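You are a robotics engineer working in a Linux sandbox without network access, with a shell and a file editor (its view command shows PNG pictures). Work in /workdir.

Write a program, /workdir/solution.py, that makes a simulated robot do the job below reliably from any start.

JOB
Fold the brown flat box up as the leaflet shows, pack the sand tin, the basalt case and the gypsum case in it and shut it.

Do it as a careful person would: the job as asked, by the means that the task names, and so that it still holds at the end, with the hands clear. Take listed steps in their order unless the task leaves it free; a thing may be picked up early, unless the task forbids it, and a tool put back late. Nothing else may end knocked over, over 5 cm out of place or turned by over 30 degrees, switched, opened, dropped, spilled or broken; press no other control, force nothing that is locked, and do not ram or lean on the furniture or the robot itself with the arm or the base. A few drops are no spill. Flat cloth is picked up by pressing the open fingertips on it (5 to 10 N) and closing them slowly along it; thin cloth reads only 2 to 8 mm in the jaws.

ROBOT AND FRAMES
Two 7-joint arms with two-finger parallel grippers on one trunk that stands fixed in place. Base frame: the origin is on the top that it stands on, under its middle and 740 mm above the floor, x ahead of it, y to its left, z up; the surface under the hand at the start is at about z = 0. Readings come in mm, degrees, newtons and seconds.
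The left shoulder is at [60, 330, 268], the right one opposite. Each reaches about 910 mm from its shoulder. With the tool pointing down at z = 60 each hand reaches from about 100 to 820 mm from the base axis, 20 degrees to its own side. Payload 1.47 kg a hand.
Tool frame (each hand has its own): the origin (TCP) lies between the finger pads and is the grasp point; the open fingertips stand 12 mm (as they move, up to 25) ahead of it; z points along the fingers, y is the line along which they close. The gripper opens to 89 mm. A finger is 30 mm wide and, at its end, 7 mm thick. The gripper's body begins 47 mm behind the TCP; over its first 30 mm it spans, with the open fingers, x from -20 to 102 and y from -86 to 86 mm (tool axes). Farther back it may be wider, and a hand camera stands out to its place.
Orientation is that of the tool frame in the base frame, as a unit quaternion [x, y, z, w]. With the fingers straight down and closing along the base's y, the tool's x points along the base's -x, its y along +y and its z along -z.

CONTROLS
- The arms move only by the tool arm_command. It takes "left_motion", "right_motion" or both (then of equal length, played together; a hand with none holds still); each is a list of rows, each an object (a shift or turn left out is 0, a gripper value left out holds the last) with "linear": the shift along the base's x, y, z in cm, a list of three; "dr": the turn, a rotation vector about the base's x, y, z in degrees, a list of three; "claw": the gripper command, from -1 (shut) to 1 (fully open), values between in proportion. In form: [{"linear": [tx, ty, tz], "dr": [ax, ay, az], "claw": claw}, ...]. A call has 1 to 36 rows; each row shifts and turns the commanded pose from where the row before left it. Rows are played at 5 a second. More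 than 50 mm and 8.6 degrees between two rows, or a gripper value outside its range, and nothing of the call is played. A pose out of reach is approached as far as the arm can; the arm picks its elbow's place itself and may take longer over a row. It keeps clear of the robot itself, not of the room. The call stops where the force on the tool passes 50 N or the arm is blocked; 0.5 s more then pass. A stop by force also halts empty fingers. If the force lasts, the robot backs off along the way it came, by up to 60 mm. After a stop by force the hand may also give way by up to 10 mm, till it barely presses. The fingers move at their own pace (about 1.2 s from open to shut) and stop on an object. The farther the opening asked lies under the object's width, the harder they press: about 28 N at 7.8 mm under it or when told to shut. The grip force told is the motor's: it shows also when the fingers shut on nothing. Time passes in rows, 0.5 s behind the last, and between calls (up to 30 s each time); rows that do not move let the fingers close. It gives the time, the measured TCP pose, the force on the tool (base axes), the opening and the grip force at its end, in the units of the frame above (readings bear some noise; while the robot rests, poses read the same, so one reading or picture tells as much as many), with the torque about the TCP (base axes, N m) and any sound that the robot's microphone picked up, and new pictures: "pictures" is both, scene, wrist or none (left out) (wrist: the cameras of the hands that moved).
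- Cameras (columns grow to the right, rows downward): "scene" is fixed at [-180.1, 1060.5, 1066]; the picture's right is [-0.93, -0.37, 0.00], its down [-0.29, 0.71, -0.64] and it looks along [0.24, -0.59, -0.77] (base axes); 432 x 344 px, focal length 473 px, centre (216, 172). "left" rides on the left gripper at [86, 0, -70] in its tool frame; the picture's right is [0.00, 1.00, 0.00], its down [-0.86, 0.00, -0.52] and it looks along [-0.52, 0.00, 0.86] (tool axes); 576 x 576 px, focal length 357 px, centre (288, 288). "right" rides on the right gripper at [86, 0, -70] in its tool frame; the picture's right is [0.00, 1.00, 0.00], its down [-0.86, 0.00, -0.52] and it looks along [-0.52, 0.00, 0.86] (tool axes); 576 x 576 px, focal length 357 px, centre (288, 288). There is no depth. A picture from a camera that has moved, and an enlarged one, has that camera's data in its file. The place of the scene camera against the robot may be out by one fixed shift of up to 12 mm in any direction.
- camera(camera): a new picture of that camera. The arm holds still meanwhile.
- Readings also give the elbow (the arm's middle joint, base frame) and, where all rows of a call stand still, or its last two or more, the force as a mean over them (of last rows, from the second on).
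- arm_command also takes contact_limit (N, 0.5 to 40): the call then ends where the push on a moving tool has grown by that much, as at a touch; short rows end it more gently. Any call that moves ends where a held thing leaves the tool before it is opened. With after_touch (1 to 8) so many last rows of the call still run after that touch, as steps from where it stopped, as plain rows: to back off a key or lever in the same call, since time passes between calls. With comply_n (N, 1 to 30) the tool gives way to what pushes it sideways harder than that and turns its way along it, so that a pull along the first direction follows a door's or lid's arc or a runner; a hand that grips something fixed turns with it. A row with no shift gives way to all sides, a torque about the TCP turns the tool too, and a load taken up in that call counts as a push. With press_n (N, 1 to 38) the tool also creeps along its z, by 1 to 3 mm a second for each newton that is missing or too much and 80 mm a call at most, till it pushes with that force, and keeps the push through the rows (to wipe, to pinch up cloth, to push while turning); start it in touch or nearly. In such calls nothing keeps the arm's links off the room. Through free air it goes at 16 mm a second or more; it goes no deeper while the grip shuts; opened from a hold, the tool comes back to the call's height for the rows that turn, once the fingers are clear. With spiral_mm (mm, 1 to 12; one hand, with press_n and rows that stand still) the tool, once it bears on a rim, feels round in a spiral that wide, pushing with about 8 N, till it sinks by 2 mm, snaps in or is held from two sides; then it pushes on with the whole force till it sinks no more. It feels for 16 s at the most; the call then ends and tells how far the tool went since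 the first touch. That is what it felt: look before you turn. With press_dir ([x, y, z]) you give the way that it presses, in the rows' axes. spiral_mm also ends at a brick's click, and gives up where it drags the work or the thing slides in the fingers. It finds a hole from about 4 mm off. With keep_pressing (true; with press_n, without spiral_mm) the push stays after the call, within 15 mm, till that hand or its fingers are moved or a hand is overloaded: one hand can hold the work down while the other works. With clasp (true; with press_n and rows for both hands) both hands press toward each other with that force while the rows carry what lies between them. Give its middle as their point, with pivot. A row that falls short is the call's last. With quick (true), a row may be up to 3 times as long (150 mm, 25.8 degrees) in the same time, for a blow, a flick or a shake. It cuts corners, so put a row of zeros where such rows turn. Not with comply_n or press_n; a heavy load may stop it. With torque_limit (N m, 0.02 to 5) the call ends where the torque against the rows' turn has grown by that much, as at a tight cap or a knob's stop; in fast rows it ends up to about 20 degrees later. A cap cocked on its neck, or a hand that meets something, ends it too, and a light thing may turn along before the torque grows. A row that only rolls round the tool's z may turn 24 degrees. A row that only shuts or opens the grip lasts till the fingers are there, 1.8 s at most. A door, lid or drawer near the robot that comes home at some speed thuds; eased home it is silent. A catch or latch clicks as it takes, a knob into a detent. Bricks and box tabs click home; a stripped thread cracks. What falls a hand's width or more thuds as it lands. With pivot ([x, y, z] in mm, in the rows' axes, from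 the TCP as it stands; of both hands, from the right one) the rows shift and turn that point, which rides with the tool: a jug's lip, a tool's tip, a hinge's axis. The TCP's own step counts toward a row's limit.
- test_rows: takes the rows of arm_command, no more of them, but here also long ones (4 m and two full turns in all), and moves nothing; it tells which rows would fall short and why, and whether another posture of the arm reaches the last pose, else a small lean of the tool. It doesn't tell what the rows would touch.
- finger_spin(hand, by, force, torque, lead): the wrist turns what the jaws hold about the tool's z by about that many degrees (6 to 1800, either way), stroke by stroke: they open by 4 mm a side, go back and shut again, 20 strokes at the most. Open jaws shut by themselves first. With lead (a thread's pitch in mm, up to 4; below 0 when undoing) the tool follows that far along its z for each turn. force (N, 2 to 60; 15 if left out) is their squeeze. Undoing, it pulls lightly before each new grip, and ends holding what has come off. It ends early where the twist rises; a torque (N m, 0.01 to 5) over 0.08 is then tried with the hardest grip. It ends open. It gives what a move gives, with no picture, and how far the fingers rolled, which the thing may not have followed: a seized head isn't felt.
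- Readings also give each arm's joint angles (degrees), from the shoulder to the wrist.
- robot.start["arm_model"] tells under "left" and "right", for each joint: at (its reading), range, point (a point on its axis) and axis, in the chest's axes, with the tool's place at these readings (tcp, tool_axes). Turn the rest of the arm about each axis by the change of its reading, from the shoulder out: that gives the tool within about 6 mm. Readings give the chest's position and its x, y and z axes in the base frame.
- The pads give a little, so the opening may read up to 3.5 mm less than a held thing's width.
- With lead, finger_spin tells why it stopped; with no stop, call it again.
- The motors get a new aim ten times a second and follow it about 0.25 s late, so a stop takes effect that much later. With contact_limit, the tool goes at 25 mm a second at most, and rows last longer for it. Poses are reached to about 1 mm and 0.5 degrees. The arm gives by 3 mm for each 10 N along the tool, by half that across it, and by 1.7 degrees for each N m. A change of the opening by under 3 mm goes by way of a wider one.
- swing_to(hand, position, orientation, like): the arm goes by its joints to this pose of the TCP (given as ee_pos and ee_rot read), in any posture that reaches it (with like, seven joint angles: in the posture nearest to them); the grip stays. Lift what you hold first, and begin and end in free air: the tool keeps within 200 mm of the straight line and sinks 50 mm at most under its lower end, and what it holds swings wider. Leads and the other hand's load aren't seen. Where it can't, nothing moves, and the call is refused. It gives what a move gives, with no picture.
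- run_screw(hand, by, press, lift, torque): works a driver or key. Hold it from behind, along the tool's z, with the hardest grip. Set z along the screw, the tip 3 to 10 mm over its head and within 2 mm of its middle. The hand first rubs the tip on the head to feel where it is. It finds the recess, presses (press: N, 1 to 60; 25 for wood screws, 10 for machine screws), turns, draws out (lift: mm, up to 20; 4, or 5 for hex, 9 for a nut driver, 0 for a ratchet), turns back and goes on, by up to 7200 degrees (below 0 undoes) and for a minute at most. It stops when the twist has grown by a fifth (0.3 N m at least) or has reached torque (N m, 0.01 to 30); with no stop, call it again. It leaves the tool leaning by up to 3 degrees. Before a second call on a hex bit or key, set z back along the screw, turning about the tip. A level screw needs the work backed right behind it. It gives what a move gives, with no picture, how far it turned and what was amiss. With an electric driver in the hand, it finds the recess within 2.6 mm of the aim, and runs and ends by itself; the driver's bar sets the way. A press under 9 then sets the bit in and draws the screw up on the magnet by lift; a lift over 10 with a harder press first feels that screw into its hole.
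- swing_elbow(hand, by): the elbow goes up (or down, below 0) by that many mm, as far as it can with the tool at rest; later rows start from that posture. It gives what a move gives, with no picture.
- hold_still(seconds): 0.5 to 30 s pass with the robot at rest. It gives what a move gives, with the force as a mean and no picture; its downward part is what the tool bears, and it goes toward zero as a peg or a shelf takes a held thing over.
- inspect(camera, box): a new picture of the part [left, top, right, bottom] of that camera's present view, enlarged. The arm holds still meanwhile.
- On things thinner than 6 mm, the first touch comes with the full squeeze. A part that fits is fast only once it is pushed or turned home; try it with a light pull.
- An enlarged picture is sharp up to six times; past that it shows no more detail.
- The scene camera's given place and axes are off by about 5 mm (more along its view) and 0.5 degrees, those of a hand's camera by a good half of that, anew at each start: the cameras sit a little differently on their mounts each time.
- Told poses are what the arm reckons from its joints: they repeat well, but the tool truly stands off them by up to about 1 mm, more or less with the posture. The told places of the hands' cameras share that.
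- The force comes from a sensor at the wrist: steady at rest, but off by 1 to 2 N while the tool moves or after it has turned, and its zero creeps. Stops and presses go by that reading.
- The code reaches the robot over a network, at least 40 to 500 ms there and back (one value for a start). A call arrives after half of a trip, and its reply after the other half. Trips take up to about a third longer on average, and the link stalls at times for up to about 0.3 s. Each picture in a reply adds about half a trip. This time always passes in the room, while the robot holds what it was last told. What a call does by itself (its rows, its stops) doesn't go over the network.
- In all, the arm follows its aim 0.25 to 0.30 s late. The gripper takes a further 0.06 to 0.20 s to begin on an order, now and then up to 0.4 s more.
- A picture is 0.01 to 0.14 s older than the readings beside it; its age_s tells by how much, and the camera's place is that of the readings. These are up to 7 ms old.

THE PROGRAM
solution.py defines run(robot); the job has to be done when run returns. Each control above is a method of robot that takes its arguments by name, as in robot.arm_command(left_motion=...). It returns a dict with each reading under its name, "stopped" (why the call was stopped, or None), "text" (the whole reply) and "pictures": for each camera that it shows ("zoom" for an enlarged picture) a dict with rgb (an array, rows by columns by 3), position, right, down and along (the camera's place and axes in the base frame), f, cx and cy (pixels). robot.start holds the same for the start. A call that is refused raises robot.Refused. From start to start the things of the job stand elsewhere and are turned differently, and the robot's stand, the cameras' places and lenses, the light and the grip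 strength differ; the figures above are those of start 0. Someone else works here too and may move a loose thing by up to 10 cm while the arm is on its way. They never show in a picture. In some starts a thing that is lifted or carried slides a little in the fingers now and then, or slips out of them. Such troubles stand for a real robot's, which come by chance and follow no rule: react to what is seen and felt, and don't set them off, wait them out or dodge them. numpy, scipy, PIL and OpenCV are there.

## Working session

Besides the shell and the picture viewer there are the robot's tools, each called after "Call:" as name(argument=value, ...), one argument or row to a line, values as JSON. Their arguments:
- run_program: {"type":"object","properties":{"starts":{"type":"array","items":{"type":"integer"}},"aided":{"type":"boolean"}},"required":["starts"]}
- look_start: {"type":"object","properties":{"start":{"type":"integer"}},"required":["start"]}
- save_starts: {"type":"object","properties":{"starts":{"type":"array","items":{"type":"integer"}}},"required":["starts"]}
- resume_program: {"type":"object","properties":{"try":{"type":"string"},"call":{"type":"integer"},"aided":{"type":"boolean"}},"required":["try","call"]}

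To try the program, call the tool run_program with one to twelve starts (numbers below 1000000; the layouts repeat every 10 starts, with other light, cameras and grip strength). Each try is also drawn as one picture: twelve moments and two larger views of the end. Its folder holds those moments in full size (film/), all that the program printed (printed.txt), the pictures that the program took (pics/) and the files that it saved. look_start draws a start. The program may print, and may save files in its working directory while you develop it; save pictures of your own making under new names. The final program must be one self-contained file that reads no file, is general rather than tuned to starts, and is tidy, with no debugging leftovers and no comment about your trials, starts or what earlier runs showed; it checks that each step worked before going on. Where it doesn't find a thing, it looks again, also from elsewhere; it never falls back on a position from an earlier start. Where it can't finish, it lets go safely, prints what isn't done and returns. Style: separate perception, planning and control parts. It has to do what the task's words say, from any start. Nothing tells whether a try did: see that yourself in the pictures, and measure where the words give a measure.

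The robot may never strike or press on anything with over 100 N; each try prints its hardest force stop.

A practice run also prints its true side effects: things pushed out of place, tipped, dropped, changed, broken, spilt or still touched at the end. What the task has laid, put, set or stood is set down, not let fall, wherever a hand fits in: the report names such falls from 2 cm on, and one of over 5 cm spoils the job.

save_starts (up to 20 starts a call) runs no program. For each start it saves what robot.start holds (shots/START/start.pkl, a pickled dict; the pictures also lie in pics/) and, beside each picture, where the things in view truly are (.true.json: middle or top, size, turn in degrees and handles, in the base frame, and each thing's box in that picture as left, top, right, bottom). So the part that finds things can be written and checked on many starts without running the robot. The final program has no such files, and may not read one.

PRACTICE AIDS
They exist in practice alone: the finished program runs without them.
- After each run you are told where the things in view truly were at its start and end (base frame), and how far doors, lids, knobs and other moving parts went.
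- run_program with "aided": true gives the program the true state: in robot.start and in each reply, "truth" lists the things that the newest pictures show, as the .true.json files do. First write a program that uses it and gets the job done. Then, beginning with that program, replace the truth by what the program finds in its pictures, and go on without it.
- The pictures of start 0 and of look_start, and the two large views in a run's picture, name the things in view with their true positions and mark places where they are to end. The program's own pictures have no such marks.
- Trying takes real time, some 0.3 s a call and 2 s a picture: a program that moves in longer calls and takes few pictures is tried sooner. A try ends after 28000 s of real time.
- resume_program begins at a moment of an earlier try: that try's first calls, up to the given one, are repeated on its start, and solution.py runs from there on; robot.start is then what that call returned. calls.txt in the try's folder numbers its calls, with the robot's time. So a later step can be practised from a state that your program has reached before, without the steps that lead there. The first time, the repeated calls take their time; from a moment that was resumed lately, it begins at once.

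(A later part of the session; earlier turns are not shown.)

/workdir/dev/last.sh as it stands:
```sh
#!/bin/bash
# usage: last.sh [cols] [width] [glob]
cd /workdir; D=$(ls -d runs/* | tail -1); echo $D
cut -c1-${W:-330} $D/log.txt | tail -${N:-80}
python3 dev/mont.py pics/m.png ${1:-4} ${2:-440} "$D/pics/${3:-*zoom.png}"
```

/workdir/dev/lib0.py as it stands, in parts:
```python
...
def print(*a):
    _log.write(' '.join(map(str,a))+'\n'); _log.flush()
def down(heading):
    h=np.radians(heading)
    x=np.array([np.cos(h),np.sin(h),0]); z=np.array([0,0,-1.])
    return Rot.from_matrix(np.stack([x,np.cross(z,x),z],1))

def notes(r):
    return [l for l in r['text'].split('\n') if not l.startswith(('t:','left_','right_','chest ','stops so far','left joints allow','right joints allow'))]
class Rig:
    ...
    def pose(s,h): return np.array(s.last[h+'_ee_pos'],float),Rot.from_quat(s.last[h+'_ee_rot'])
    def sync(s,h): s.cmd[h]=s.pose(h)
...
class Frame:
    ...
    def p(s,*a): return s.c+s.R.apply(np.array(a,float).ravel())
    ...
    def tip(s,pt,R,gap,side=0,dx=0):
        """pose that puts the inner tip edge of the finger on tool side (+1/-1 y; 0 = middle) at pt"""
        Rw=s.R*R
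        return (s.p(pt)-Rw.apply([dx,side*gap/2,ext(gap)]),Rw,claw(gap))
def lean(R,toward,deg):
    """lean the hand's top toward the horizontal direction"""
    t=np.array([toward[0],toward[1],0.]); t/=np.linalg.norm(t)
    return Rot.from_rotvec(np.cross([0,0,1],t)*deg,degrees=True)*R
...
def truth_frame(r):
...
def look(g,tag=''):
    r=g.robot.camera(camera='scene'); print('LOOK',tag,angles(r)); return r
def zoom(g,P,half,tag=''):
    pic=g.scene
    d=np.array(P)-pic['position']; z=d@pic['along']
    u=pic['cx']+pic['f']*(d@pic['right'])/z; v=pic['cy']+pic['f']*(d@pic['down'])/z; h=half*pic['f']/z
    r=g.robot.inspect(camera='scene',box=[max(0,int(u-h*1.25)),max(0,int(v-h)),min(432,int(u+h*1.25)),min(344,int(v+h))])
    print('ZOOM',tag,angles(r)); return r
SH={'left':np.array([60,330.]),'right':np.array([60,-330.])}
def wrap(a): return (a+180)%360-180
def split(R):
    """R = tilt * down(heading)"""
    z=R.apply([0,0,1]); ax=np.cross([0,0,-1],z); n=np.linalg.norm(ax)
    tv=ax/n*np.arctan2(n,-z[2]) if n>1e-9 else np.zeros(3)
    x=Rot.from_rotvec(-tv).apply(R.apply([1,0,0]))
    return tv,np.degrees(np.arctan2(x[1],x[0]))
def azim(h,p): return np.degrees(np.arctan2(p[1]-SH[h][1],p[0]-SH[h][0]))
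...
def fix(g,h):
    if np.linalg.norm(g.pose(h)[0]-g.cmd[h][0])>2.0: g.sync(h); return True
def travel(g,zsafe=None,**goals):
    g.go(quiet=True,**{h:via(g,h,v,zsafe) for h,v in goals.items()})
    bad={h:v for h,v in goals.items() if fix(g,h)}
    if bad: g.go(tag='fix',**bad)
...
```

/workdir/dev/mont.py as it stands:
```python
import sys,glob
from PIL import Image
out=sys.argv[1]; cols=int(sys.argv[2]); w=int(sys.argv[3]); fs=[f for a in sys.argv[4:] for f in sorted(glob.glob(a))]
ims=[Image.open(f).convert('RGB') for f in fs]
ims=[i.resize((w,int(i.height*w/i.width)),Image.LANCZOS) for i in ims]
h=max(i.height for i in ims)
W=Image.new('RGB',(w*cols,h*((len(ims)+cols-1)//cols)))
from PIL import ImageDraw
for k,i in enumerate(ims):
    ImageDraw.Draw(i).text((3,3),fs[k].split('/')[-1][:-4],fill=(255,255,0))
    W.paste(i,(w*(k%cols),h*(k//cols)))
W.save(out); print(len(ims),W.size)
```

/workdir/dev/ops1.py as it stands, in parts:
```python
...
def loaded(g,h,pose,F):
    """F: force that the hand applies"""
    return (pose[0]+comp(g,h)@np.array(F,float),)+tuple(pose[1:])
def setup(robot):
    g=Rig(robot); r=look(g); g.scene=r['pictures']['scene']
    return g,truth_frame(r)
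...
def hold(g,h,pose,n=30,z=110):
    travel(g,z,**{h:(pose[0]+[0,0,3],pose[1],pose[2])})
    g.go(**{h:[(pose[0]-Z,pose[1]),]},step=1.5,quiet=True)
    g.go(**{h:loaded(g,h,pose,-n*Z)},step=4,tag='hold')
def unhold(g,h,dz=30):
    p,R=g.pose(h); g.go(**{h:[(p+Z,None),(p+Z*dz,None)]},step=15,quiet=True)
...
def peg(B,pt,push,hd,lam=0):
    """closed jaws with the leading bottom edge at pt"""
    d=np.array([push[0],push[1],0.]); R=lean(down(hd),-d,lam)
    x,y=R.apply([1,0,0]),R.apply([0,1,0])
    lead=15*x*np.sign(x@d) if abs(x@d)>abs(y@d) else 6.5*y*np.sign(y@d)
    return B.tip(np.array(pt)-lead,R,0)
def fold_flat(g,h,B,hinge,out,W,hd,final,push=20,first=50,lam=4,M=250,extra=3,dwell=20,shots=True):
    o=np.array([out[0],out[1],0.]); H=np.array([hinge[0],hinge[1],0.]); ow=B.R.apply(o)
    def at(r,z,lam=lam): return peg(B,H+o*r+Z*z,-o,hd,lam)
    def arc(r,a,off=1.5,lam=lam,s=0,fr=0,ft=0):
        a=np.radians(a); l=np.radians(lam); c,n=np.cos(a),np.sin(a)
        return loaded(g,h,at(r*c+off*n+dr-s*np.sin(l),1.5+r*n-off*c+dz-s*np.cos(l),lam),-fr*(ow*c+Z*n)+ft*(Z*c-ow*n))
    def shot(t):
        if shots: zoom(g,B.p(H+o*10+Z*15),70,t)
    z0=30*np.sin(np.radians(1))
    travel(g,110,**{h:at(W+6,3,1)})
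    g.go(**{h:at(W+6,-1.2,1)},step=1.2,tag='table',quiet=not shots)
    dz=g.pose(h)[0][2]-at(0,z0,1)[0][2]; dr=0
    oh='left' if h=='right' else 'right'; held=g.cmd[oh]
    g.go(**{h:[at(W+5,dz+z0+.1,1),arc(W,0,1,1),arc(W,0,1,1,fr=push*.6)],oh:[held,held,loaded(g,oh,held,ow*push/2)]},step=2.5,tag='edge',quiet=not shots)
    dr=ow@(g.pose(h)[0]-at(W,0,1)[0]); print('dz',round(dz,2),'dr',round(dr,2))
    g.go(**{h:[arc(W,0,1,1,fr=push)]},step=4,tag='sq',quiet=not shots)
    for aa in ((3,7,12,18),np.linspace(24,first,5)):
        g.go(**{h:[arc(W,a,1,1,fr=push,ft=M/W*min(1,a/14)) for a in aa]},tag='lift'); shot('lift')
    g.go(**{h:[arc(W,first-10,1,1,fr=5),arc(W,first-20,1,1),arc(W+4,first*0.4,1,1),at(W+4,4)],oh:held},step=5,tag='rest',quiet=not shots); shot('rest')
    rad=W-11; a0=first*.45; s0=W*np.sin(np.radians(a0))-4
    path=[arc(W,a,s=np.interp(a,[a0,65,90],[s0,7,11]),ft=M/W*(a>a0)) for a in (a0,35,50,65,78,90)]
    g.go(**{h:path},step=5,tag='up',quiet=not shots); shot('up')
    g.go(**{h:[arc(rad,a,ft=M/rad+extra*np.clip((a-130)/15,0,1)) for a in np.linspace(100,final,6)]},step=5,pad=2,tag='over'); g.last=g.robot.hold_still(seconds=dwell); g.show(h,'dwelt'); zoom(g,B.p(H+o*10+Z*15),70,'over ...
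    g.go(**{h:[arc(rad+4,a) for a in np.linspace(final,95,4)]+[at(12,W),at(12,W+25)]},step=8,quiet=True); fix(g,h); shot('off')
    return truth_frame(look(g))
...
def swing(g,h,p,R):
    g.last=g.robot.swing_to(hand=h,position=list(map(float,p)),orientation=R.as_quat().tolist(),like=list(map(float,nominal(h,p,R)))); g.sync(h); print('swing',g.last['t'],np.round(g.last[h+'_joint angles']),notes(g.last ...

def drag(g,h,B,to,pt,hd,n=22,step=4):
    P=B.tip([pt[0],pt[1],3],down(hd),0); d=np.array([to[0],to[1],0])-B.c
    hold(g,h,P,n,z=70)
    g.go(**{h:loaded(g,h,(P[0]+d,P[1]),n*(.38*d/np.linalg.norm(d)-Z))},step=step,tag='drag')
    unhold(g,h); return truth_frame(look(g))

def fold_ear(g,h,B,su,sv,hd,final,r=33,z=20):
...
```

```bash
cd /workdir && dev/last.sh 3 440 2>&1 | head -60; tail -1 runs/024*/calls.txt
```

```text
runs/024_start51
LOOK  RBE=1.1 box=([212,-68,2.0],-1,0)
[244] hold l p=[271.5,-87.6,26.1] e=[1.0,-8.5,21.9] F=[-0.4,-5.9,35.4] g=0.0
dz -0.06 dr -0.48
[254] lift r p=[60.0,-131.9,38.0] e=[-7.3,-2.7,-1.1] F=[-18.3,0.8,-1.7] g=0.0
[256] lift r p=[74.9,-131.8,61.4] e=[-5.0,-0.3,3.5] F=[-16.6,-1.0,11.6] g=0.0
[266] over r p=[135.2,-131.7,47.0] e=[-1.1,1.3,4.7] F=[-7.1,2.2,11.6] g=0.0
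[287] dwelt r p=[136.4,-131.7,46.0] e=[0.1,1.3,3.7] F=[-4.7,2.3,8.1] g=0.0
ZOOM over LBE=-33.5 LFE=-33.5 LS=147.9 RBE=1.1 box=([213,-68,2.0],0,0)
LOOK  LBE=-16.8 LFE=-16.8 LS=88.3 RBE=1.0 box=([213,-68,2.0],0,0)
[305] hold l p=[173.2,-37.8,26.9] e=[2.7,-11.2,16.8] F=[-2.8,-1.7,41.6] g=0.0
dz -0.56 dr -2.12
[315] lift r p=[361.9,-89.6,39.0] e=[12.5,-1.6,3.0] F=[19.9,-0.8,-1.5] g=0.0
[317] lift r p=[346.7,-89.6,61.4] e=[10.1,0.7,7.8] F=[16.1,1.6,9.2] g=0.0
[328] over r p=[288.4,-88.2,47.7] e=[4.5,1.5,7.3] F=[6.1,2.4,11.3] g=0.0
[359] dwelt r p=[287.2,-88.4,46.3] e=[3.3,1.3,5.9] F=[5.4,2.8,8.1] g=0.0
ZOOM over LBE=-16.7 LFE=-16.8 LS=88.2 RBE=-27.9 RFE=-27.9 RS=146.4 box=([211,-67,1.0],-1,0)
LOOK  LBE=-16.7 LFE=-16.8 LS=88.2 RBE=-13.3 RFE=-13.3 RS=87.4 box=([211,-67,1.0],-1,0)
[370] hold l p=[214.9,103.1,27.1] e=[2.5,-3.4,5.5] F=[-1.6,-1.9,12.3] g=0.0
[378] ear r p=[278.2,-132.7,44.8] e=[0.4,-0.6,0.4] F=[0.0,0.3,-1.1] g=0.0
ZOOM ear LBE=-16.7 LS=88.2 RBE=-13.3 RFE=165.9 RS=80.6 box=([211,-66,2.0],-1,0)
LOOK  LBE=-16.7 LFE=-16.7 RBE=-13.3 RFE=88.1 RS=80.6 box=([211,-65,2.0],-1,0)
   NOTE ['right hand out of reach, approached as far as the arm can: row 5 (row 5: joint 2, 4 at its end (1 is at the shoulder); short by 6.0 mm and 0.0 degrees)']
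   NOTE ['right hand out of reach, approached as far as the arm can: row 1 (row 1: joint 2, 4 at its end (1 is at the shoulder); short by 6.0 mm and 0.0 degrees)']
[387] ear r p=[85.6,-168.8,60.9] e=[-55.2,-42.2,16.5] F=[0.4,1.3,-0.8] g=0.0
ZOOM ear LBE=-16.7 LFE=-16.7 LS=88.2 RBE=-13.3 box=([211,-65,2.0],-1,0)
   NOTE ['right hand out of reach, approached as far as the arm can: row 2 (row 2: joint 2, 4 at its end (1 is at the shoulder); short by 9.0 mm and 0.0 degrees)']
LOOK  LBE=-16.7 LFE=-16.7 LS=88.2 RBE=-13.3 box=([211,-65,2.0],-1,0)
   NOTE ['right hand out of reach, approached as far as the arm can: row 6 (row 6: joint 2, 4 at its end (1 is at the shoulder); short by 19.0 mm and 0.0 degrees)']
[394] fix r p=[236.9,-235.7,30.2] e=[-0.8,-0.2,-0.2] F=[0.4,1.4,-1.1] g=0.0
[396] hold r p=[237.5,-236.0,27.0] e=[1.0,0.6,4.3] F=[1.3,2.5,11.1] g=0.0
[406] ear l p=[282.3,-1.4,45.2] e=[1.0,0.5,0.8] F=[-1.4,0.0,0.5] g=0.0
ZOOM ear LBE=-16.7 LFE=-16.7 LS=88.2 RBE=169.1 RFE=88.0 RS=80.2 box=([210,-65,2.0],-1,0)
LOOK  LBE=-16.7 LFE=-16.7 LS=88.2 RBE=89.9 RFE=88.0 RS=80.2 box=([210,-65,2.0],-1,0)
[418] ear l p=[141.3,-0.2,45.2] e=[1.2,0.5,0.8] F=[-0.3,0.1,0.5] g=0.0
ZOOM ear LBE=167.1 LFE=-16.7 LS=81.8 RBE=89.9 RFE=88.0 RS=80.2 box=([210,-65,2.0],-1,0)
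LOOK  LBE=88.8 LFE=-16.7 LS=81.8 RBE=89.9 RFE=88.0 RS=80.2 box=([210,-65,2.0],-1,0)
6 (1320, 700)
194 423.4 s arm_command
```

View /workdir/pics/m.png

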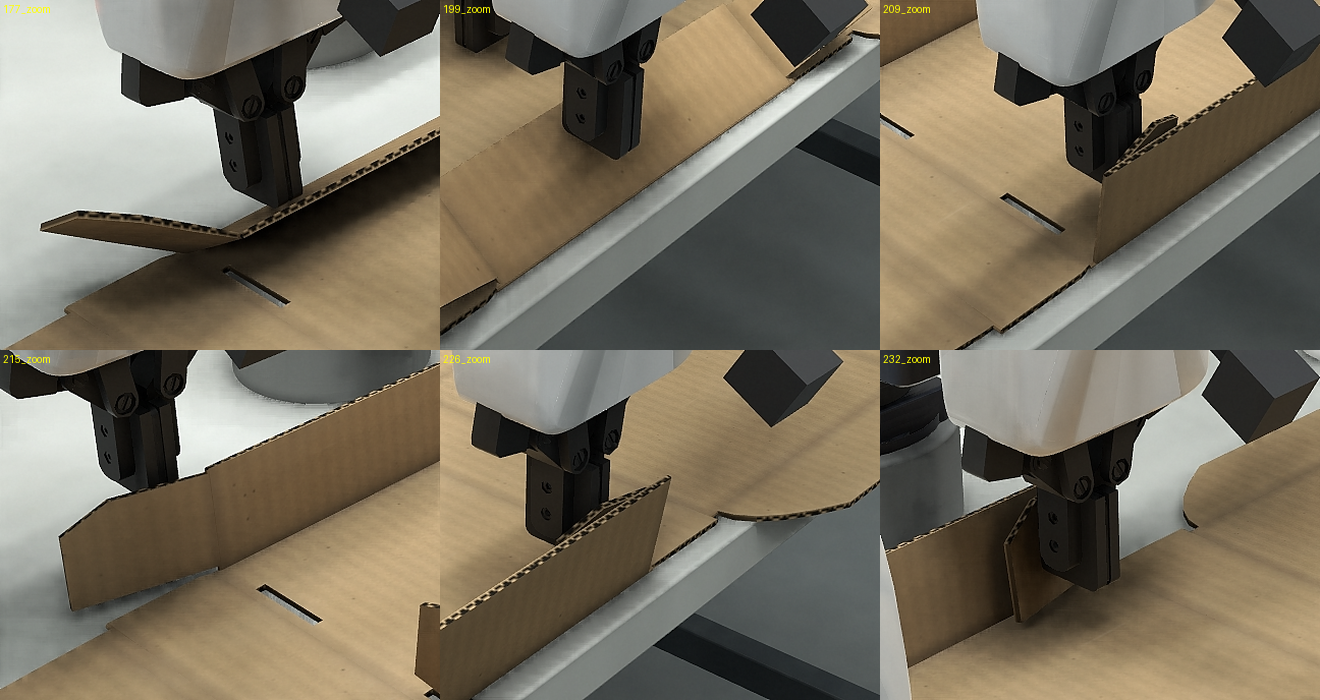

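```bash
cd /workdir && python3 - <<'EOF'
t=open('dev/ops1.py').read()
a=t.index("def fold_flat"); b=t.index("def drag(g,h,B,to")
t=t[:a]+'''class Panel:
    def __init__(s,g,h,B,hinge,out,W,hd,M=250):
        s.g,s.h,s.B,s.W,s.hd,s.M=g,h,B,W,hd,M
        s.o=np.array([out[0],out[1],0.]); s.H=np.array([hinge[0],hinge[1],0.]); s.ow=B.R.apply(s.o); s.dr=s.dz=0
    def at(s,r,z,lam=4,F=(0,0)): return loaded(s.g,s.h,peg(s.B,s.H+s.o*(r+s.dr)+Z*(z+s.dz),-s.o,s.hd,lam),s.ow*F[0]+Z*F[1])
    def arc(s,r,a,off=1.5,lam=4,sl=0,fr=0,ft=0,c0=(0,1.5),back=0):
        a=np.radians(a); l=np.radians(lam); c,n=np.cos(a),np.sin(a)
        return s.at(c0[0]+r*c+off*n-sl*np.sin(l)-back*np.cos(l),c0[1]+r*n-off*c-sl*np.cos(l)+back*np.sin(l),lam,(-fr*c-ft*n,-fr*n+ft*c))
    def go(s,path,tag=None,**kw): return s.g.go(**{s.h:path},tag=tag,quiet=not tag,**kw)
    def shot(s,t): return zoom(s.g,s.B.p(s.H+Z*30),85,t)
    def lift(s,push=20,first=50):
        g,h,W=s.g,s.h,s.W; z0=30*np.sin(np.radians(1))
        travel(g,110,**{h:s.at(W+6,12,1)}); s.go(s.at(W+6,2.5,1),step=4)
        s.go(s.at(W+6,-1.2,1),step=1.2)
        s.dz=g.pose(h)[0][2]-s.at(0,z0,1)[0][2]
        oh='left' if h=='right' else 'right'; held=g.cmd[oh]
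        s.go([s.at(W+5,z0+.1,1),s.arc(W,0,1,1),s.arc(W,0,1,1,fr=push*.6)],step=2.5,**{oh:[held,held,loaded(g,oh,held,s.ow*push/2)]})
        s.dr=s.ow@(g.pose(h)[0]-s.at(W,0,1)[0]); print('dz',round(s.dz,2),'dr',round(s.dr,2))
        s.go([s.arc(W,0,1,1,fr=push*.8)]+[s.arc(W,a,1,1,fr=push,ft=s.M/W*min(1,a/14)) for a in np.array([0,.06,.14,.24,.36,.48,.61,.74,.87,1])*first],'lift')
        s.go([s.arc(W,first*.8,1,1,fr=push/4),s.arc(W,first*.6,1,1),s.arc(W+4,first*0.4,1,1),s.at(W+4,4)],step=5,**{oh:held})
    def up(s,a0):
        W=s.W; s0=W*np.sin(np.radians(a0))-4
        s.go([s.arc(W,a,sl=np.interp(a,[a0,65,90],[s0,7,11]),ft=s.M/W*(a>a0)) for a in (a0,35,50,65,78,90)],step=5)
    def over(s,final,dwell,extra=3):
        rad=s.W-11
        s.go([s.arc(rad,a,ft=s.M/rad+extra*np.clip((a-130)/15,0,1)) for a in np.linspace(100,final,6)],'over',step=5)
        s.g.last=s.g.robot.hold_still(seconds=dwell); s.shot('over')
        s.go([s.arc(rad+4,a) for a in np.linspace(final,95,4)]+[s.at(12,s.W),s.at(12,s.W+25)],step=8); fix(s.g,s.h)
        return truth_frame(look(s.g))
'''+t[b:]
open('dev/ops1.py','w').write(t)
EOF
cat > dev/e6.py <<'EOF'
def run(robot):
    g,B=setup(robot)
    swing(g,'right',[280,-200,200],down(0)); swing(g,'left',[280,200,200],down(0))
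    B=drag(g,'left',B,(212,-25),(0,190),90)
    hold(g,'left',B.tip([0,170,3],down(90),0),15)
    B=fold_ear(g,'right',B,-1,-1,0,170)
    unhold(g,'left',80)
    travel(g,130,right=B.tip([10,-220,90],down(-90),0))
    hold(g,'left',B.tip([10,60,3],down(90),0),30)
    P=Panel(g,'right',B,(10,-96.4),(0,-1),99,-90)
    P.lift(11,38); P.shot('rest'); P.up(13); P.shot('up')
    c0=(-3.5,49)
    for aa in ((100,115,135),(150,162,172)):
        P.go([P.arc(38,a,off=5,ft=6.5,c0=c0,lam=0) for a in aa],'roll',step=5); P.shot(aa[-1])
    for aa in ((172,182,195,210),(225,240),(252,265)):
        P.go([P.arc(33,a,off=5,ft=7.5,c0=c0,lam=0,back=30) for a in aa],'roll',step=5); P.shot(aa[-1])
EOF
cat dev/lib0.py dev/ops1.py dev/e6.py > solution.py
```

```text
(no output)
```

Call:
resume_program(
  try="024_start51",
  call=194,
  aided=true,
)

```text
start 51: the program crashed; ended at 424 s after 1 calls; force stops 0; side effects: none; picture: runs/025_start51/film.png
truly, at the start (base frame, mm): brown flat box middle [97.0, 167.0, 2.0], turned 4.0 degrees; sand tin middle [22.0, -116.0, 10.0], turned -17.0 degrees; brown flat box inside top [97.0, 169.0, 3.0], turned 4.0 degrees; basalt case middle [232.0, -152.0, 10.0], turned 60.0 degrees; gypsum case middle [121.0, -150.0, 10.0], turned 87.0 degrees; brown flat box right side middle [213.0, 176.0, 2.0], turned to 0.0 degrees (shut 90.0, open 0.0); brown flat box right back ear middle [204.0, 295.0, 2.0], turned to 0.0 degrees (shut 90.0, open 0.0); brown flat box right front ear middle [221.0, 53.0, 2.0], turned to -0.0 degrees (shut 90.0, open 0.0); brown flat box right lid wing middle [185.0, 414.0, 2.0], turned to 0.0 degrees (shut 90.0, open 0.0); brown flat box back wall middle [88.0, 288.0, 2.0], turned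 to -0.0 degrees (shut 90.0, open 0.0); brown flat box inner wall middle [110.0, -7.0, 2.0], turned to 0.0 degrees (shut 90.0, open 0.0); brown flat box front wall middle [106.0, 47.0, 2.0], turned to -0.0 degrees (shut 90.0, open 0.0); brown flat box wall top middle [108.0, 19.0, 2.0], turned to -0.0 degrees (shut 90.0, open 0.0)
truly, at the end (base frame, mm): brown flat box middle [210.0, -65.0, 2.0], turned -1.0 degrees; sand tin middle [-100.0, -180.0, 10.0], turned 75.0 degrees; brown flat box inside top [210.0, -64.0, 3.0], turned -1.0 degrees; basalt case middle [270.0, -380.0, 10.0], turned -13.0 degrees; brown flat box left back ear middle [144.0, 30.0, 29.0], turned to 88.8 degrees (shut 90.0, open 0.0); brown flat box back wall middle [212.0, 55.0, 2.0], turned to -0.1 degrees (shut 90.0, open 0.0); brown flat box inner wall middle [207.0, -240.0, 2.0], turned to 0.2 degrees (shut 90.0, open 0.0); brown flat box wall top middle [207.0, -213.0, 2.0], turned to -0.2 degrees (shut 90.0, open 0.0); brown flat box right front ear middle [275.0, -161.0, 30.0], turned to 88.0 degrees (shut 90.0, open 0.0); brown flat box front wall middle [208.0, -186.0, 2.0], turned to 0.0 degrees (shut 90.0, open 0.0); brown flat box left side middle [115.0, -64.0, 26.0], turned to 81.8 degrees (shut 90.0, open 0.0); brown flat box right back ear middle [281.0, 27.0, 30.0], turned to 89.9 degrees (shut 90.0, open 0.0); brown flat box left lid wing middle [108.0, 176.0, 2.0], turned to 0.2 degrees (shut 90.0, open 0.0); brown flat box lid middle [214.0, 171.0, 2.0], turned to 0.1 degrees (shut 90.0, open 0.0); brown flat box left front ear middle [105.0, -185.0, 24.0], turned to -16.7 degrees (shut 90.0, open 0.0); brown flat box right side middle [306.0, -67.0, 25.0], turned to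 80.2 degrees (shut 90.0, open 0.0)
truly, parts that move: brown flat box right side turns from 90 (shut) to 0 (open) degrees: 0 at the start, 0 to 146.4 on the way, 80.2 at the end; brown flat box right back ear turns from 90 (shut) to 0 (open) degrees: 0 at the start, -27.9 to 169.2 on the way, 89.9 at the end; brown flat box right front ear turns from 90 (shut) to 0 (open) degrees: -0 at the start, -27.9 to 166 on the way, 88 at the end; brown flat box right lid wing turns from 90 (shut) to 0 (open) degrees: 0 at the start, 0 to 0.4 on the way, 0.4 at the end; brown flat box back wall turns from 90 (shut) to 0 (open) degrees: -0 at the start, -0.1 to 0.3 on the way, -0.1 at the end; brown flat box inner wall turns from 90 (shut) to 0 (open) degrees: 0 at the start, 0 to 0.2 on the way, 0.2 at the end; brown flat box front wall turns from 90 (shut) to 0 (open) degrees: -0 at the start, -0.2 to -0 on the way, 0 at the end; brown flat box wall top turns from 90 (shut) to 0 (open) degrees: -0 at the start, -0.2 to 0.2 on the way, -0.2 at the end
Traceback (most recent call last):
  File "solution.py", line 226, in run
    swing(g,'right',[280,-200,200],down(0)); swing(g,'left',[280,200,200],down(0))
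    ^^^^^
NameError: name 'swing' is not defined
```

```bash
cd /workdir && dev/last.sh 4 400 2>&1 | head -60; tail -22 runs/025*/calls.txt | tr '\n' ';'
```

```text
runs/025_start51
LOOK  LBE=88.8 LFE=-16.7 LS=81.8 RBE=89.9 RFE=88.0 RS=80.2 box=([210,-65,2.0],-1,0)
Traceback (most recent call last):
  File "/workdir/dev/mont.py", line 6, in <module>
    h=max(i.height for i in ims)
ValueError: max() iterable argument is empty
174 387.2 s inspect;175 388.4 s arm_command;176 388.6 s camera;177 390.9 s arm_command;178 392.8 s arm_command;179 394.0 s arm_command;180 395.3 s arm_command;181 396.5 s arm_command;182 400.0 s arm_command;183 402.2 s arm_command;184 406.1 s arm_command;185 406.3 s inspect;186 408.9 s arm_command;187 409.1 s camera;188 412.0 s arm_command;189 414.1 s arm_command;190 418.1 s arm_command;191 418.3 s inspect;192 420.9 s arm_command;193 421.1 s camera;194 423.4 s arm_command;195 423.6 s camera;
```

View /workdir/pics/m.png

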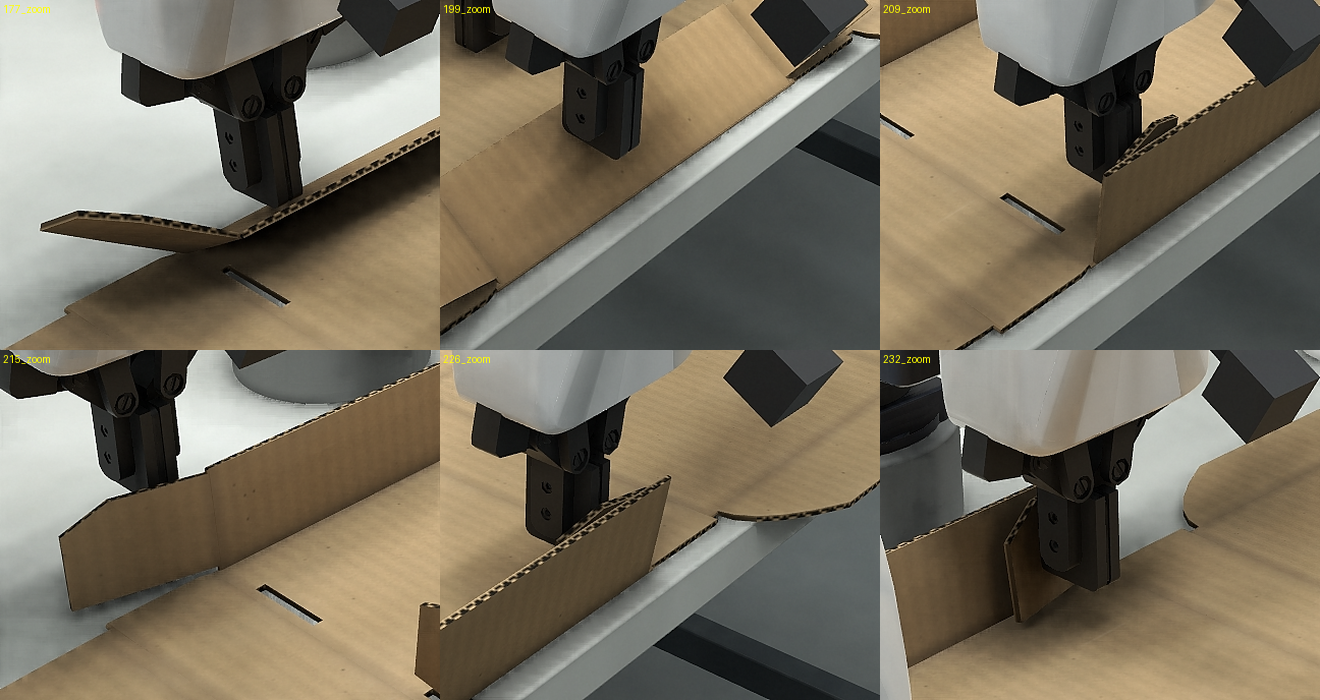

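```bash
cd /workdir && cat >> dev/ops1.py <<'EOF'
def nominal(h,p,R):
    a=azim(h,p); hd=split(R)[1]; r=np.linalg.norm(np.array(p)[:2]-SH[h]); s=1 if h=='right' else -1
    j2=np.interp(r,[180,360,500,700],[-35,-20,10,60]); j4=np.interp(r,[180,360,500,700],[175,140,110,55])
    return [s*a,j2,0,j4,0,180-j2-j4,s*wrap(a-hd)]
def swing(g,h,p,R):
    g.last=g.robot.swing_to(hand=h,position=list(map(float,p)),orientation=R.as_quat().tolist(),like=list(map(float,nominal(h,p,R)))); g.sync(h); print('swing',g.last['t'],np.round(g.last[h+'_joint angles']),notes(g.last))
EOF
cat > dev/chk.py <<'EOF'
import sys,symtable,builtins,ast
src=open(sys.argv[1]).read(); t=symtable.symtable(src,sys.argv[1],'exec')
top={s.get_name() for s in t.get_symbols() if s.is_assigned() or s.is_imported() or s.is_namespace()}
used=set()
def walk(t):
    for s in t.get_symbols():
        if s.is_global() and s.is_referenced():
            used.add(s.get_name())
            if s.get_name() not in top and not hasattr(builtins,s.get_name()): print('UNDEFINED',s.get_name(),'in',t.get_name())
    for c in t.get_children(): walk(c)
walk(t)
if len(sys.argv)>2:
    print('unused',sorted(top-used-{s.get_name() for s in t.get_symbols() if s.is_referenced()}))
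    tree=ast.parse(src); attrs={n.attr for n in ast.walk(tree) if isinstance(n,ast.Attribute)}
    print('unused methods',[f.name for c in ast.walk(tree) if isinstance(c,ast.ClassDef) for f in c.body if isinstance(f,ast.FunctionDef) and f.name not in attrs and not f.name.startswith('__')])
EOF
sed -i "s/B.tip(\[10,60,3\],down(90),0),30)/B.tip([-40,62,3],down(90),0),35)/" dev/e6.py
cat dev/lib0.py dev/ops1.py dev/e6.py > solution.py; python3 dev/chk.py solution.py
```

```text
(no output)
```

Call:
resume_program(
  try="024_start51",
  call=194,
  aided=true,
)

```text
start 51: the program ran to its end; ended at 500 s after 44 calls; force stops 2, the hardest at 62 N; side effects: none; picture: runs/026_start51/film.png
truly, at the start (base frame, mm): brown flat box middle [97.0, 167.0, 2.0], turned 4.0 degrees; sand tin middle [22.0, -116.0, 10.0], turned -17.0 degrees; brown flat box inside top [97.0, 169.0, 3.0], turned 4.0 degrees; basalt case middle [232.0, -152.0, 10.0], turned 60.0 degrees; gypsum case middle [121.0, -150.0, 10.0], turned 87.0 degrees; brown flat box right side middle [213.0, 176.0, 2.0], turned to 0.0 degrees (shut 90.0, open 0.0); brown flat box right back ear middle [204.0, 295.0, 2.0], turned to 0.0 degrees (shut 90.0, open 0.0); brown flat box right front ear middle [221.0, 53.0, 2.0], turned to -0.0 degrees (shut 90.0, open 0.0); brown flat box right lid wing middle [185.0, 414.0, 2.0], turned to 0.0 degrees (shut 90.0, open 0.0); brown flat box back wall middle [88.0, 288.0, 2.0], turned to -0.0 degrees (shut 90.0, open 0.0); brown flat box inner wall middle [110.0, -7.0, 2.0], turned to 0.0 degrees (shut 90.0, open 0.0); brown flat box front wall middle [106.0, 47.0, 2.0], turned to -0.0 degrees (shut 90.0, open 0.0); brown flat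 box wall top middle [108.0, 19.0, 2.0], turned to -0.0 degrees (shut 90.0, open 0.0)
truly, at the end (base frame, mm): brown flat box middle [210.0, -52.0, 2.0], turned -1.0 degrees; sand tin middle [-100.0, -180.0, 10.0], turned 75.0 degrees; brown flat box inside top [210.0, -50.0, 3.0], turned -1.0 degrees; brown flat box left back ear middle [143.0, 43.0, 29.0], turned to 88.6 degrees (shut 90.0, open 0.0); brown flat box back wall middle [212.0, 69.0, 2.0], turned to 0.2 degrees (shut 90.0, open 0.0); brown flat box left side middle [115.0, -50.0, 25.0], turned to 81.8 degrees (shut 90.0, open 0.0); brown flat box right front ear middle [275.0, -147.0, 30.0], turned to 87.9 degrees (shut 90.0, open 0.0); brown flat box front wall middle [208.0, -172.0, 2.0], turned to 0.0 degrees (shut 90.0, open 0.0); brown flat box right back ear middle [280.0, 41.0, 30.0], turned to 89.7 degrees (shut 90.0, open 0.0); brown flat box wall top middle [208.0, -200.0, 2.0], turned to -0.2 degrees (shut 90.0, open 0.0); brown flat box right side middle [306.0, -53.0, 25.0], turned to 80.2 degrees (shut 90.0, open 0.0); brown flat box inner wall middle [207.0, -227.0, 2.0], turned to 0.2 degrees (shut 90.0, open 0.0); brown flat box left front ear middle [105.0, -171.0, 24.0], turned to -16.7 degrees (shut 90.0, open 0.0); brown flat box lid middle [213.0, 185.0, 2.0], turned to -0.2 degrees (shut 90.0, open 0.0); brown flat box left lid wing middle [108.0, 189.0, 2.0], turned to 0.4 degrees (shut 90.0, open 0.0); brown flat box right lid wing middle [319.0, 186.0, 2.0], turned to 0.6 degrees (shut 90.0, open 0.0)
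truly, parts that move: brown flat box right side turns from 90 (shut) to 0 (open) degrees: 0 at the start, 0 to 80.2 on the way, 80.2 at the end; brown flat box right back ear turns from 90 (shut) to 0 (open) degrees: 0 at the start, 0 to 89.9 on the way, 89.7 at the end; brown flat box right front ear turns from 90 (shut) to 0 (open) degrees: -0 at the start, -0 to 88 on the way, 87.9 at the end; brown flat box right lid wing turns from 90 (shut) to 0 (open) degrees: 0 at the start, 0 to 0.6 on the way, 0.6 at the end; brown flat box back wall turns from 90 (shut) to 0 (open) degrees: -0 at the start, -0.1 to 0.2 on the way, 0.2 at the end; brown flat box inner wall turns from 90 (shut) to 0 (open) degrees: 0 at the start, 0 to 0.2 on the way, 0.2 at the end; brown flat box front wall turns from 90 (shut) to 0 (open) degrees: -0 at the start, -0 to -0 on the way, 0 at the end; brown flat box wall top turns from 90 (shut) to 0 (open) degrees: -0 at the start, -0.2 to -0 on the way, -0.2 at the end
```

```bash
cd /workdir && dev/last.sh 4 400 2>&1 | head -60; tail -22 runs/026*/calls.txt | tr '\n' ';'
```

```text
runs/026_start51
LOOK  LBE=88.8 LFE=-16.7 LS=81.8 RBE=89.9 RFE=88.0 RS=80.2 box=([210,-65,2.0],-1,0)
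swing 425.9 [ 30. -44.   0. 158.   0.  66.  31.] []
swing 428.5 [ 30. -44.   0. 158.   0.  66.  30.] []
[435] hold l p=[212.3,124.9,26.9] e=[2.5,-4.5,8.0] F=[0.7,0.0,20.5] g=0.0
   NOTE ['stopped in row 7 (left hand): the force on the tool passed its limit at 50 N (the readings are from after the stop); the commanded pose is now the measured one']
[437] drag l p=[212.6,138.6,27.5] e=[2.4,-34.8,10.3] F=[-1.0,0.3,0.5] g=0.0
LOOK  LBE=88.6 LS=81.8 RBE=89.7 RFE=87.9 RLW=0.6 RS=80.2 box=([210,-52,2.0],-1,0)
[443] hold l p=[213.3,117.9,26.9] e=[2.6,-3.1,5.3] F=[1.0,-0.6,15.9] g=0.0
   NOTE ['right hand out of reach, approached as far as the arm can: row 1 (row 1: joint 4 at its end (1 is at the shoulder); short by 6.0 mm and 0.0 degrees)']
[450] ear r p=[82.8,-157.9,44.2] e=[-57.0,-44.3,-0.2] F=[0.5,1.4,-0.7] g=0.0
ZOOM ear LBE=88.6 LFE=-16.7 LS=81.8 RBE=89.7 RFE=87.9 RLW=0.6 box=([210,-52,2.0],-1,0)
   NOTE ['right hand out of reach, approached as far as the arm can: row 2 (row 2: joint 2, 4 at its end (1 is at the shoulder); short by 9.0 mm and 0.0 degrees)']
LOOK  LBE=88.6 LFE=-16.7 LS=81.8 RBE=89.7 RFE=87.9 RLW=0.6 box=([210,-52,2.0],-1,0)
   NOTE ['right hand out of reach, approached as far as the arm can: row 6 (row 6: joint 2, 4 at its end (1 is at the shoulder); short by 7.0 mm and 4.0 degrees)']
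[458] fix r p=[215.9,-272.6,114.6] e=[0.2,-0.4,0.2] F=[0.4,1.0,-0.7] g=0.0
   NOTE ['stopped in row 4 (left hand): the force on the tool passed its limit at 62 N (the readings are from after the stop); the commanded pose is now the measured one']
[464] hold l p=[171.1,10.3,27.0] e=[3.6,-8.6,12.6] F=[-1.2,1.7,4.5] g=0.0
   NOTE ['right hand out of reach, approached as far as the arm can: row 7 (row 7: joint 2, 4 at its end (1 is at the shoulder); short by 19.0 mm and 0.0 degrees)']
   NOTE ['right hand out of reach, approached as far as the arm can: row 1 (row 1: joint 2, 4 at its end (1 is at the shoulder); short by 18.0 mm and 0.0 degrees)']
[467] fix r p=[216.4,-268.6,54.0] e=[0.6,0.4,17.9] F=[0.6,0.9,-0.9] g=0.0
   NOTE ['right hand out of reach, approached as far as the arm can: row 2 (row 2: joint 2, 4 at its end (1 is at the shoulder); short by 4.0 mm and 0.0 degrees)']
dz 24.54 dr -2.89
[477] lift r p=[215.5,-235.3,134.3] e=[0.9,0.9,25.1] F=[0.8,0.8,-1.0] g=0.0
ZOOM rest LBE=88.6 LFE=-16.7 LS=81.8 RBE=89.7 RFE=87.9 RLW=0.6 RS=80.2 box=([210,-52,2.0],-1,0)
ZOOM up LBE=88.6 LFE=-16.7 LS=81.8 RBE=89.7 RFE=87.9 RLW=0.6 RS=80.2 box=([210,-52,2.0],-1,0)
[490] roll r p=[219.0,-132.1,152.2] e=[1.1,1.0,25.4] F=[0.7,0.5,-1.0] g=0.0
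ZOOM 135 LBE=88.6 LFE=-16.7 LS=81.8 RBE=89.7 RFE=87.9 RLW=0.6 RS=80.2 box=([210,-52,2.0],-1,0)
[492] roll r p=[218.5,-120.8,130.9] e=[0.8,0.4,25.7] F=[0.6,0.9,-0.7] g=0.0
ZOOM 172 LBE=88.6 LFE=-16.7 LS=81.8 RBE=89.7 RFE=87.9 RLW=0.6 RS=80.2 box=([210,-52,2.0],-1,0)
[496] roll r p=[219.1,-98.1,107.2] e=[1.4,1.0,25.4] F=[0.9,1.2,-0.8] g=0.0
ZOOM 210 LBE=88.6 LFE=-16.7 LS=81.8 RBE=89.7 RFE=87.9 RLW=0.6 RS=80.2 box=([210,-52,2.0],-1,0)
[498] roll r p=[218.3,-109.3,93.4] e=[0.8,0.9,24.9] F=[0.7,0.7,-0.8] g=0.0
ZOOM 240 LBE=88.6 LFE=-16.7 LS=81.8 RBE=89.7 RFE=87.9 RLW=0.6 RS=80.2 box=([210,-52,2.0],-1,0)
[499] roll r p=[218.4,-121.7,88.4] e=[1.0,1.2,25.0] F=[0.5,1.0,-1.3] g=0.0
ZOOM 265 LBE=88.6 LFE=-16.7 LS=81.8 RBE=89.7 RFE=87.9 RLW=0.6 RS=80.2 box=([210,-52,2.0],-1,0)
8 (1600, 636)
217 461.8 s arm_command;218 463.7 s arm_command;219 465.9 s arm_command;220 466.9 s arm_command;221 468.0 s arm_command;222 469.7 s arm_command;223 473.6 s arm_command;224 476.6 s arm_command;225 480.2 s arm_command;226 480.3 s inspect;227 487.8 s arm_command;228 488.0 s inspect;229 490.2 s arm_command;230 490.4 s inspect;231 492.5 s arm_command;232 492.6 s inspect;233 495.7 s arm_command;234 495.9 s inspect;235 497.5 s arm_command;236 497.7 s inspect;237 499.4 s arm_command;238 499.6 s inspect;
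```

View /workdir/pics/m.png

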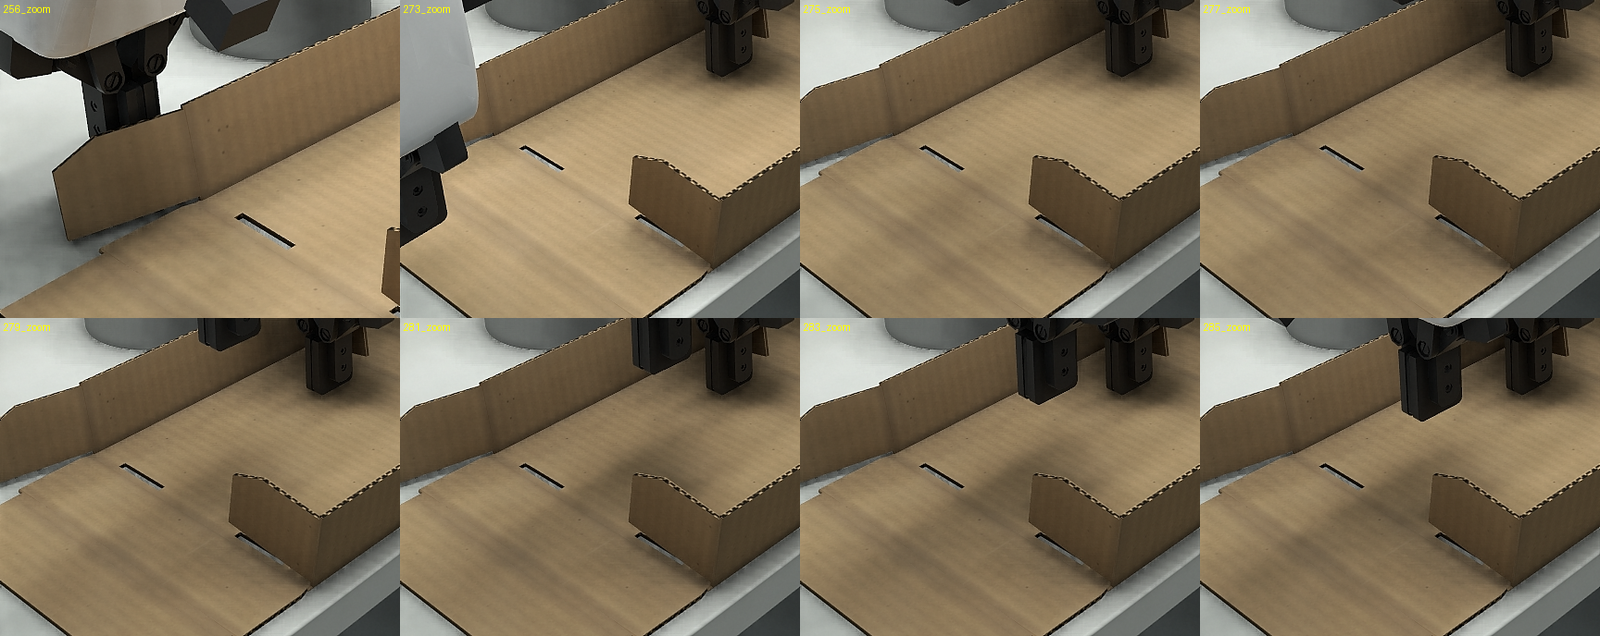

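```bash
cd /workdir && cp dev/e6.py dev/e8.py && cat > dev/e6.py <<'EOF'
def run(robot):
    g,B=setup(robot)
    swing(g,'right',[300,-400,200],down(0)); swing(g,'left',[280,200,200],down(0))
    h='left'
    for gap,lam,hd,n,step in ((0,0,90,18,6),(0,6,90,18,6),(70,0,90,18,6),(70,0,0,18,6),(89,0,90,18,6),(40,0,90,18,6),(70,6,90,18,6),(70,0,90,8,6),(70,0,90,18,12),(0,6,90,8,6)):
        for k in (0,1):
            d=np.array([0,1. if B.c[1]<-20 else -1.,0])
            R=lean(down(hd),(0,1),lam)
            P=B.tip([10,200,3+15*np.sin(np.radians(lam))],R,gap)
            travel(g,0,**{h:(P[0]+[0,0,3],P[1],P[2])}); g.go(**{h:(P[0]+[0,0,3],P[1],P[2])},pad=2,quiet=True)
            g.go(**{h:[(P[0]-Z,P[1]),]},step=1.5,quiet=True)
            g.go(**{h:loaded(g,h,P,-n*Z)},step=4,quiet=True)
            p0=g.pose(h)[0]
            r=g.go(**{h:loaded(g,h,(P[0]+d*100,P[1]),n*(.38*d-Z))},step=step,quiet=True); m=g.pose(h)[0]-p0
            unhold(g,h,20); B2=truth_frame(g.robot.camera(camera='scene'))
            print(gap,lam,hd,n,step,'F',r[h+'_force'],'gap',r[h+'_finger_gap'],'hand',np.round(m,1),'box',np.round(B2.c-B.c)[:2],round(B2.yaw-B.yaw,1)); B=B2
EOF
cat dev/lib0.py dev/ops1.py dev/e6.py > solution.py; python3 dev/chk.py solution.py
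```

```text
(no output)
```

Call:
resume_program(
  try="021_start51",
  call=124,
  aided=true,
)

```text
start 51: the program ran to its end; ended at 444 s after 143 calls; force stops 14, the hardest at 50 N; side effects: none; picture: runs/027_start51/film.png
truly, at the start (base frame, mm): brown flat box middle [97.0, 167.0, 2.0], turned 4.0 degrees; sand tin middle [22.0, -116.0, 10.0], turned -17.0 degrees; brown flat box inside top [97.0, 169.0, 3.0], turned 4.0 degrees; basalt case middle [232.0, -152.0, 10.0], turned 60.0 degrees; gypsum case middle [121.0, -150.0, 10.0], turned 87.0 degrees; brown flat box right side middle [213.0, 176.0, 2.0], turned to 0.0 degrees (shut 90.0, open 0.0); brown flat box right back ear middle [204.0, 295.0, 2.0], turned to 0.0 degrees (shut 90.0, open 0.0); brown flat box right front ear middle [221.0, 53.0, 2.0], turned to -0.0 degrees (shut 90.0, open 0.0); brown flat box right lid wing middle [185.0, 414.0, 2.0], turned to 0.0 degrees (shut 90.0, open 0.0); brown flat box back wall middle [88.0, 288.0, 2.0], turned to -0.0 degrees (shut 90.0, open 0.0); brown flat box inner wall middle [110.0, -7.0, 2.0], turned to 0.0 degrees (shut 90.0, open 0.0); brown flat box front wall middle [106.0, 47.0, 2.0], turned to -0.0 degrees (shut 90.0, open 0.0); brown flat box wall top middle [108.0, 19.0, 2.0], turned to -0.0 degrees (shut 90.0, open 0.0)
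truly, at the end (base frame, mm): brown flat box middle [239.0, 1.0, 2.0], turned 1.0 degrees; sand tin middle [-100.0, -180.0, 10.0], turned 75.0 degrees; brown flat box inside top [239.0, 3.0, 3.0], turned 1.0 degrees; basalt case middle [270.0, -380.0, 10.0], turned -13.0 degrees; brown flat box lid middle [236.0, 238.0, 2.0], turned to 0.0 degrees (shut 90.0, open 0.0); brown flat box right lid wing middle [341.0, 242.0, 2.0], turned to 1.3 degrees (shut 90.0, open 0.0); brown flat box lid flap middle [234.0, 349.0, 2.0], turned to 0.7 degrees (shut 90.0, open 0.0); brown flat box left lid wing middle [130.0, 239.0, 2.0], turned to 0.9 degrees (shut 90.0, open 0.0); brown flat box back wall middle [237.0, 122.0, 2.0], turned to -0.0 degrees (shut 90.0, open 0.0); brown flat box right back ear middle [353.0, 123.0, 2.0], turned to 0.5 degrees (shut 90.0, open 0.0); brown flat box left back ear middle [122.0, 120.0, 2.0], turned to 0.3 degrees (shut 90.0, open 0.0); brown flat box right side middle [354.0, 3.0, 2.0], turned to 0.1 degrees (shut 90.0, open 0.0); brown flat box left side middle [123.0, 0.0, 2.0], turned to 0.2 degrees (shut 90.0, open 0.0); brown flat box inner wall middle [241.0, -174.0, 2.0], turned to 0.0 degrees (shut 90.0, open 0.0); brown flat box wall top middle [241.0, -147.0, 2.0], turned to 0.2 degrees (shut 90.0, open 0.0); brown flat box right front ear middle [356.0, -120.0, 2.0], turned to 0.0 degrees (shut 90.0, open 0.0)
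truly, parts that move: brown flat box right side turns from 90 (shut) to 0 (open) degrees: 0 at the start, 0 to 0.1 on the way, 0.1 at the end; brown flat box right back ear turns from 90 (shut) to 0 (open) degrees: 0 at the start, 0 to 1.1 on the way, 0.5 at the end; brown flat box right front ear turns from 90 (shut) to 0 (open) degrees: -0 at the start, -0 to -0 on the way, 0 at the end; brown flat box right lid wing turns from 90 (shut) to 0 (open) degrees: 0 at the start, 0 to 1.5 on the way, 1.3 at the end; brown flat box back wall turns from 90 (shut) to 0 (open) degrees: -0 at the start, -0.1 to -0 on the way, -0 at the end; brown flat box inner wall turns from 90 (shut) to 0 (open) degrees: 0 at the start, 0 to 0 on the way, 0 at the end; brown flat box front wall turns from 90 (shut) to 0 (open) degrees: -0 at the start, -0 to -0 on the way, -0 at the end; brown flat box wall top turns from 90 (shut) to 0 (open) degrees: -0 at the start, -0 to 0.2 on the way, 0.2 at the end
```

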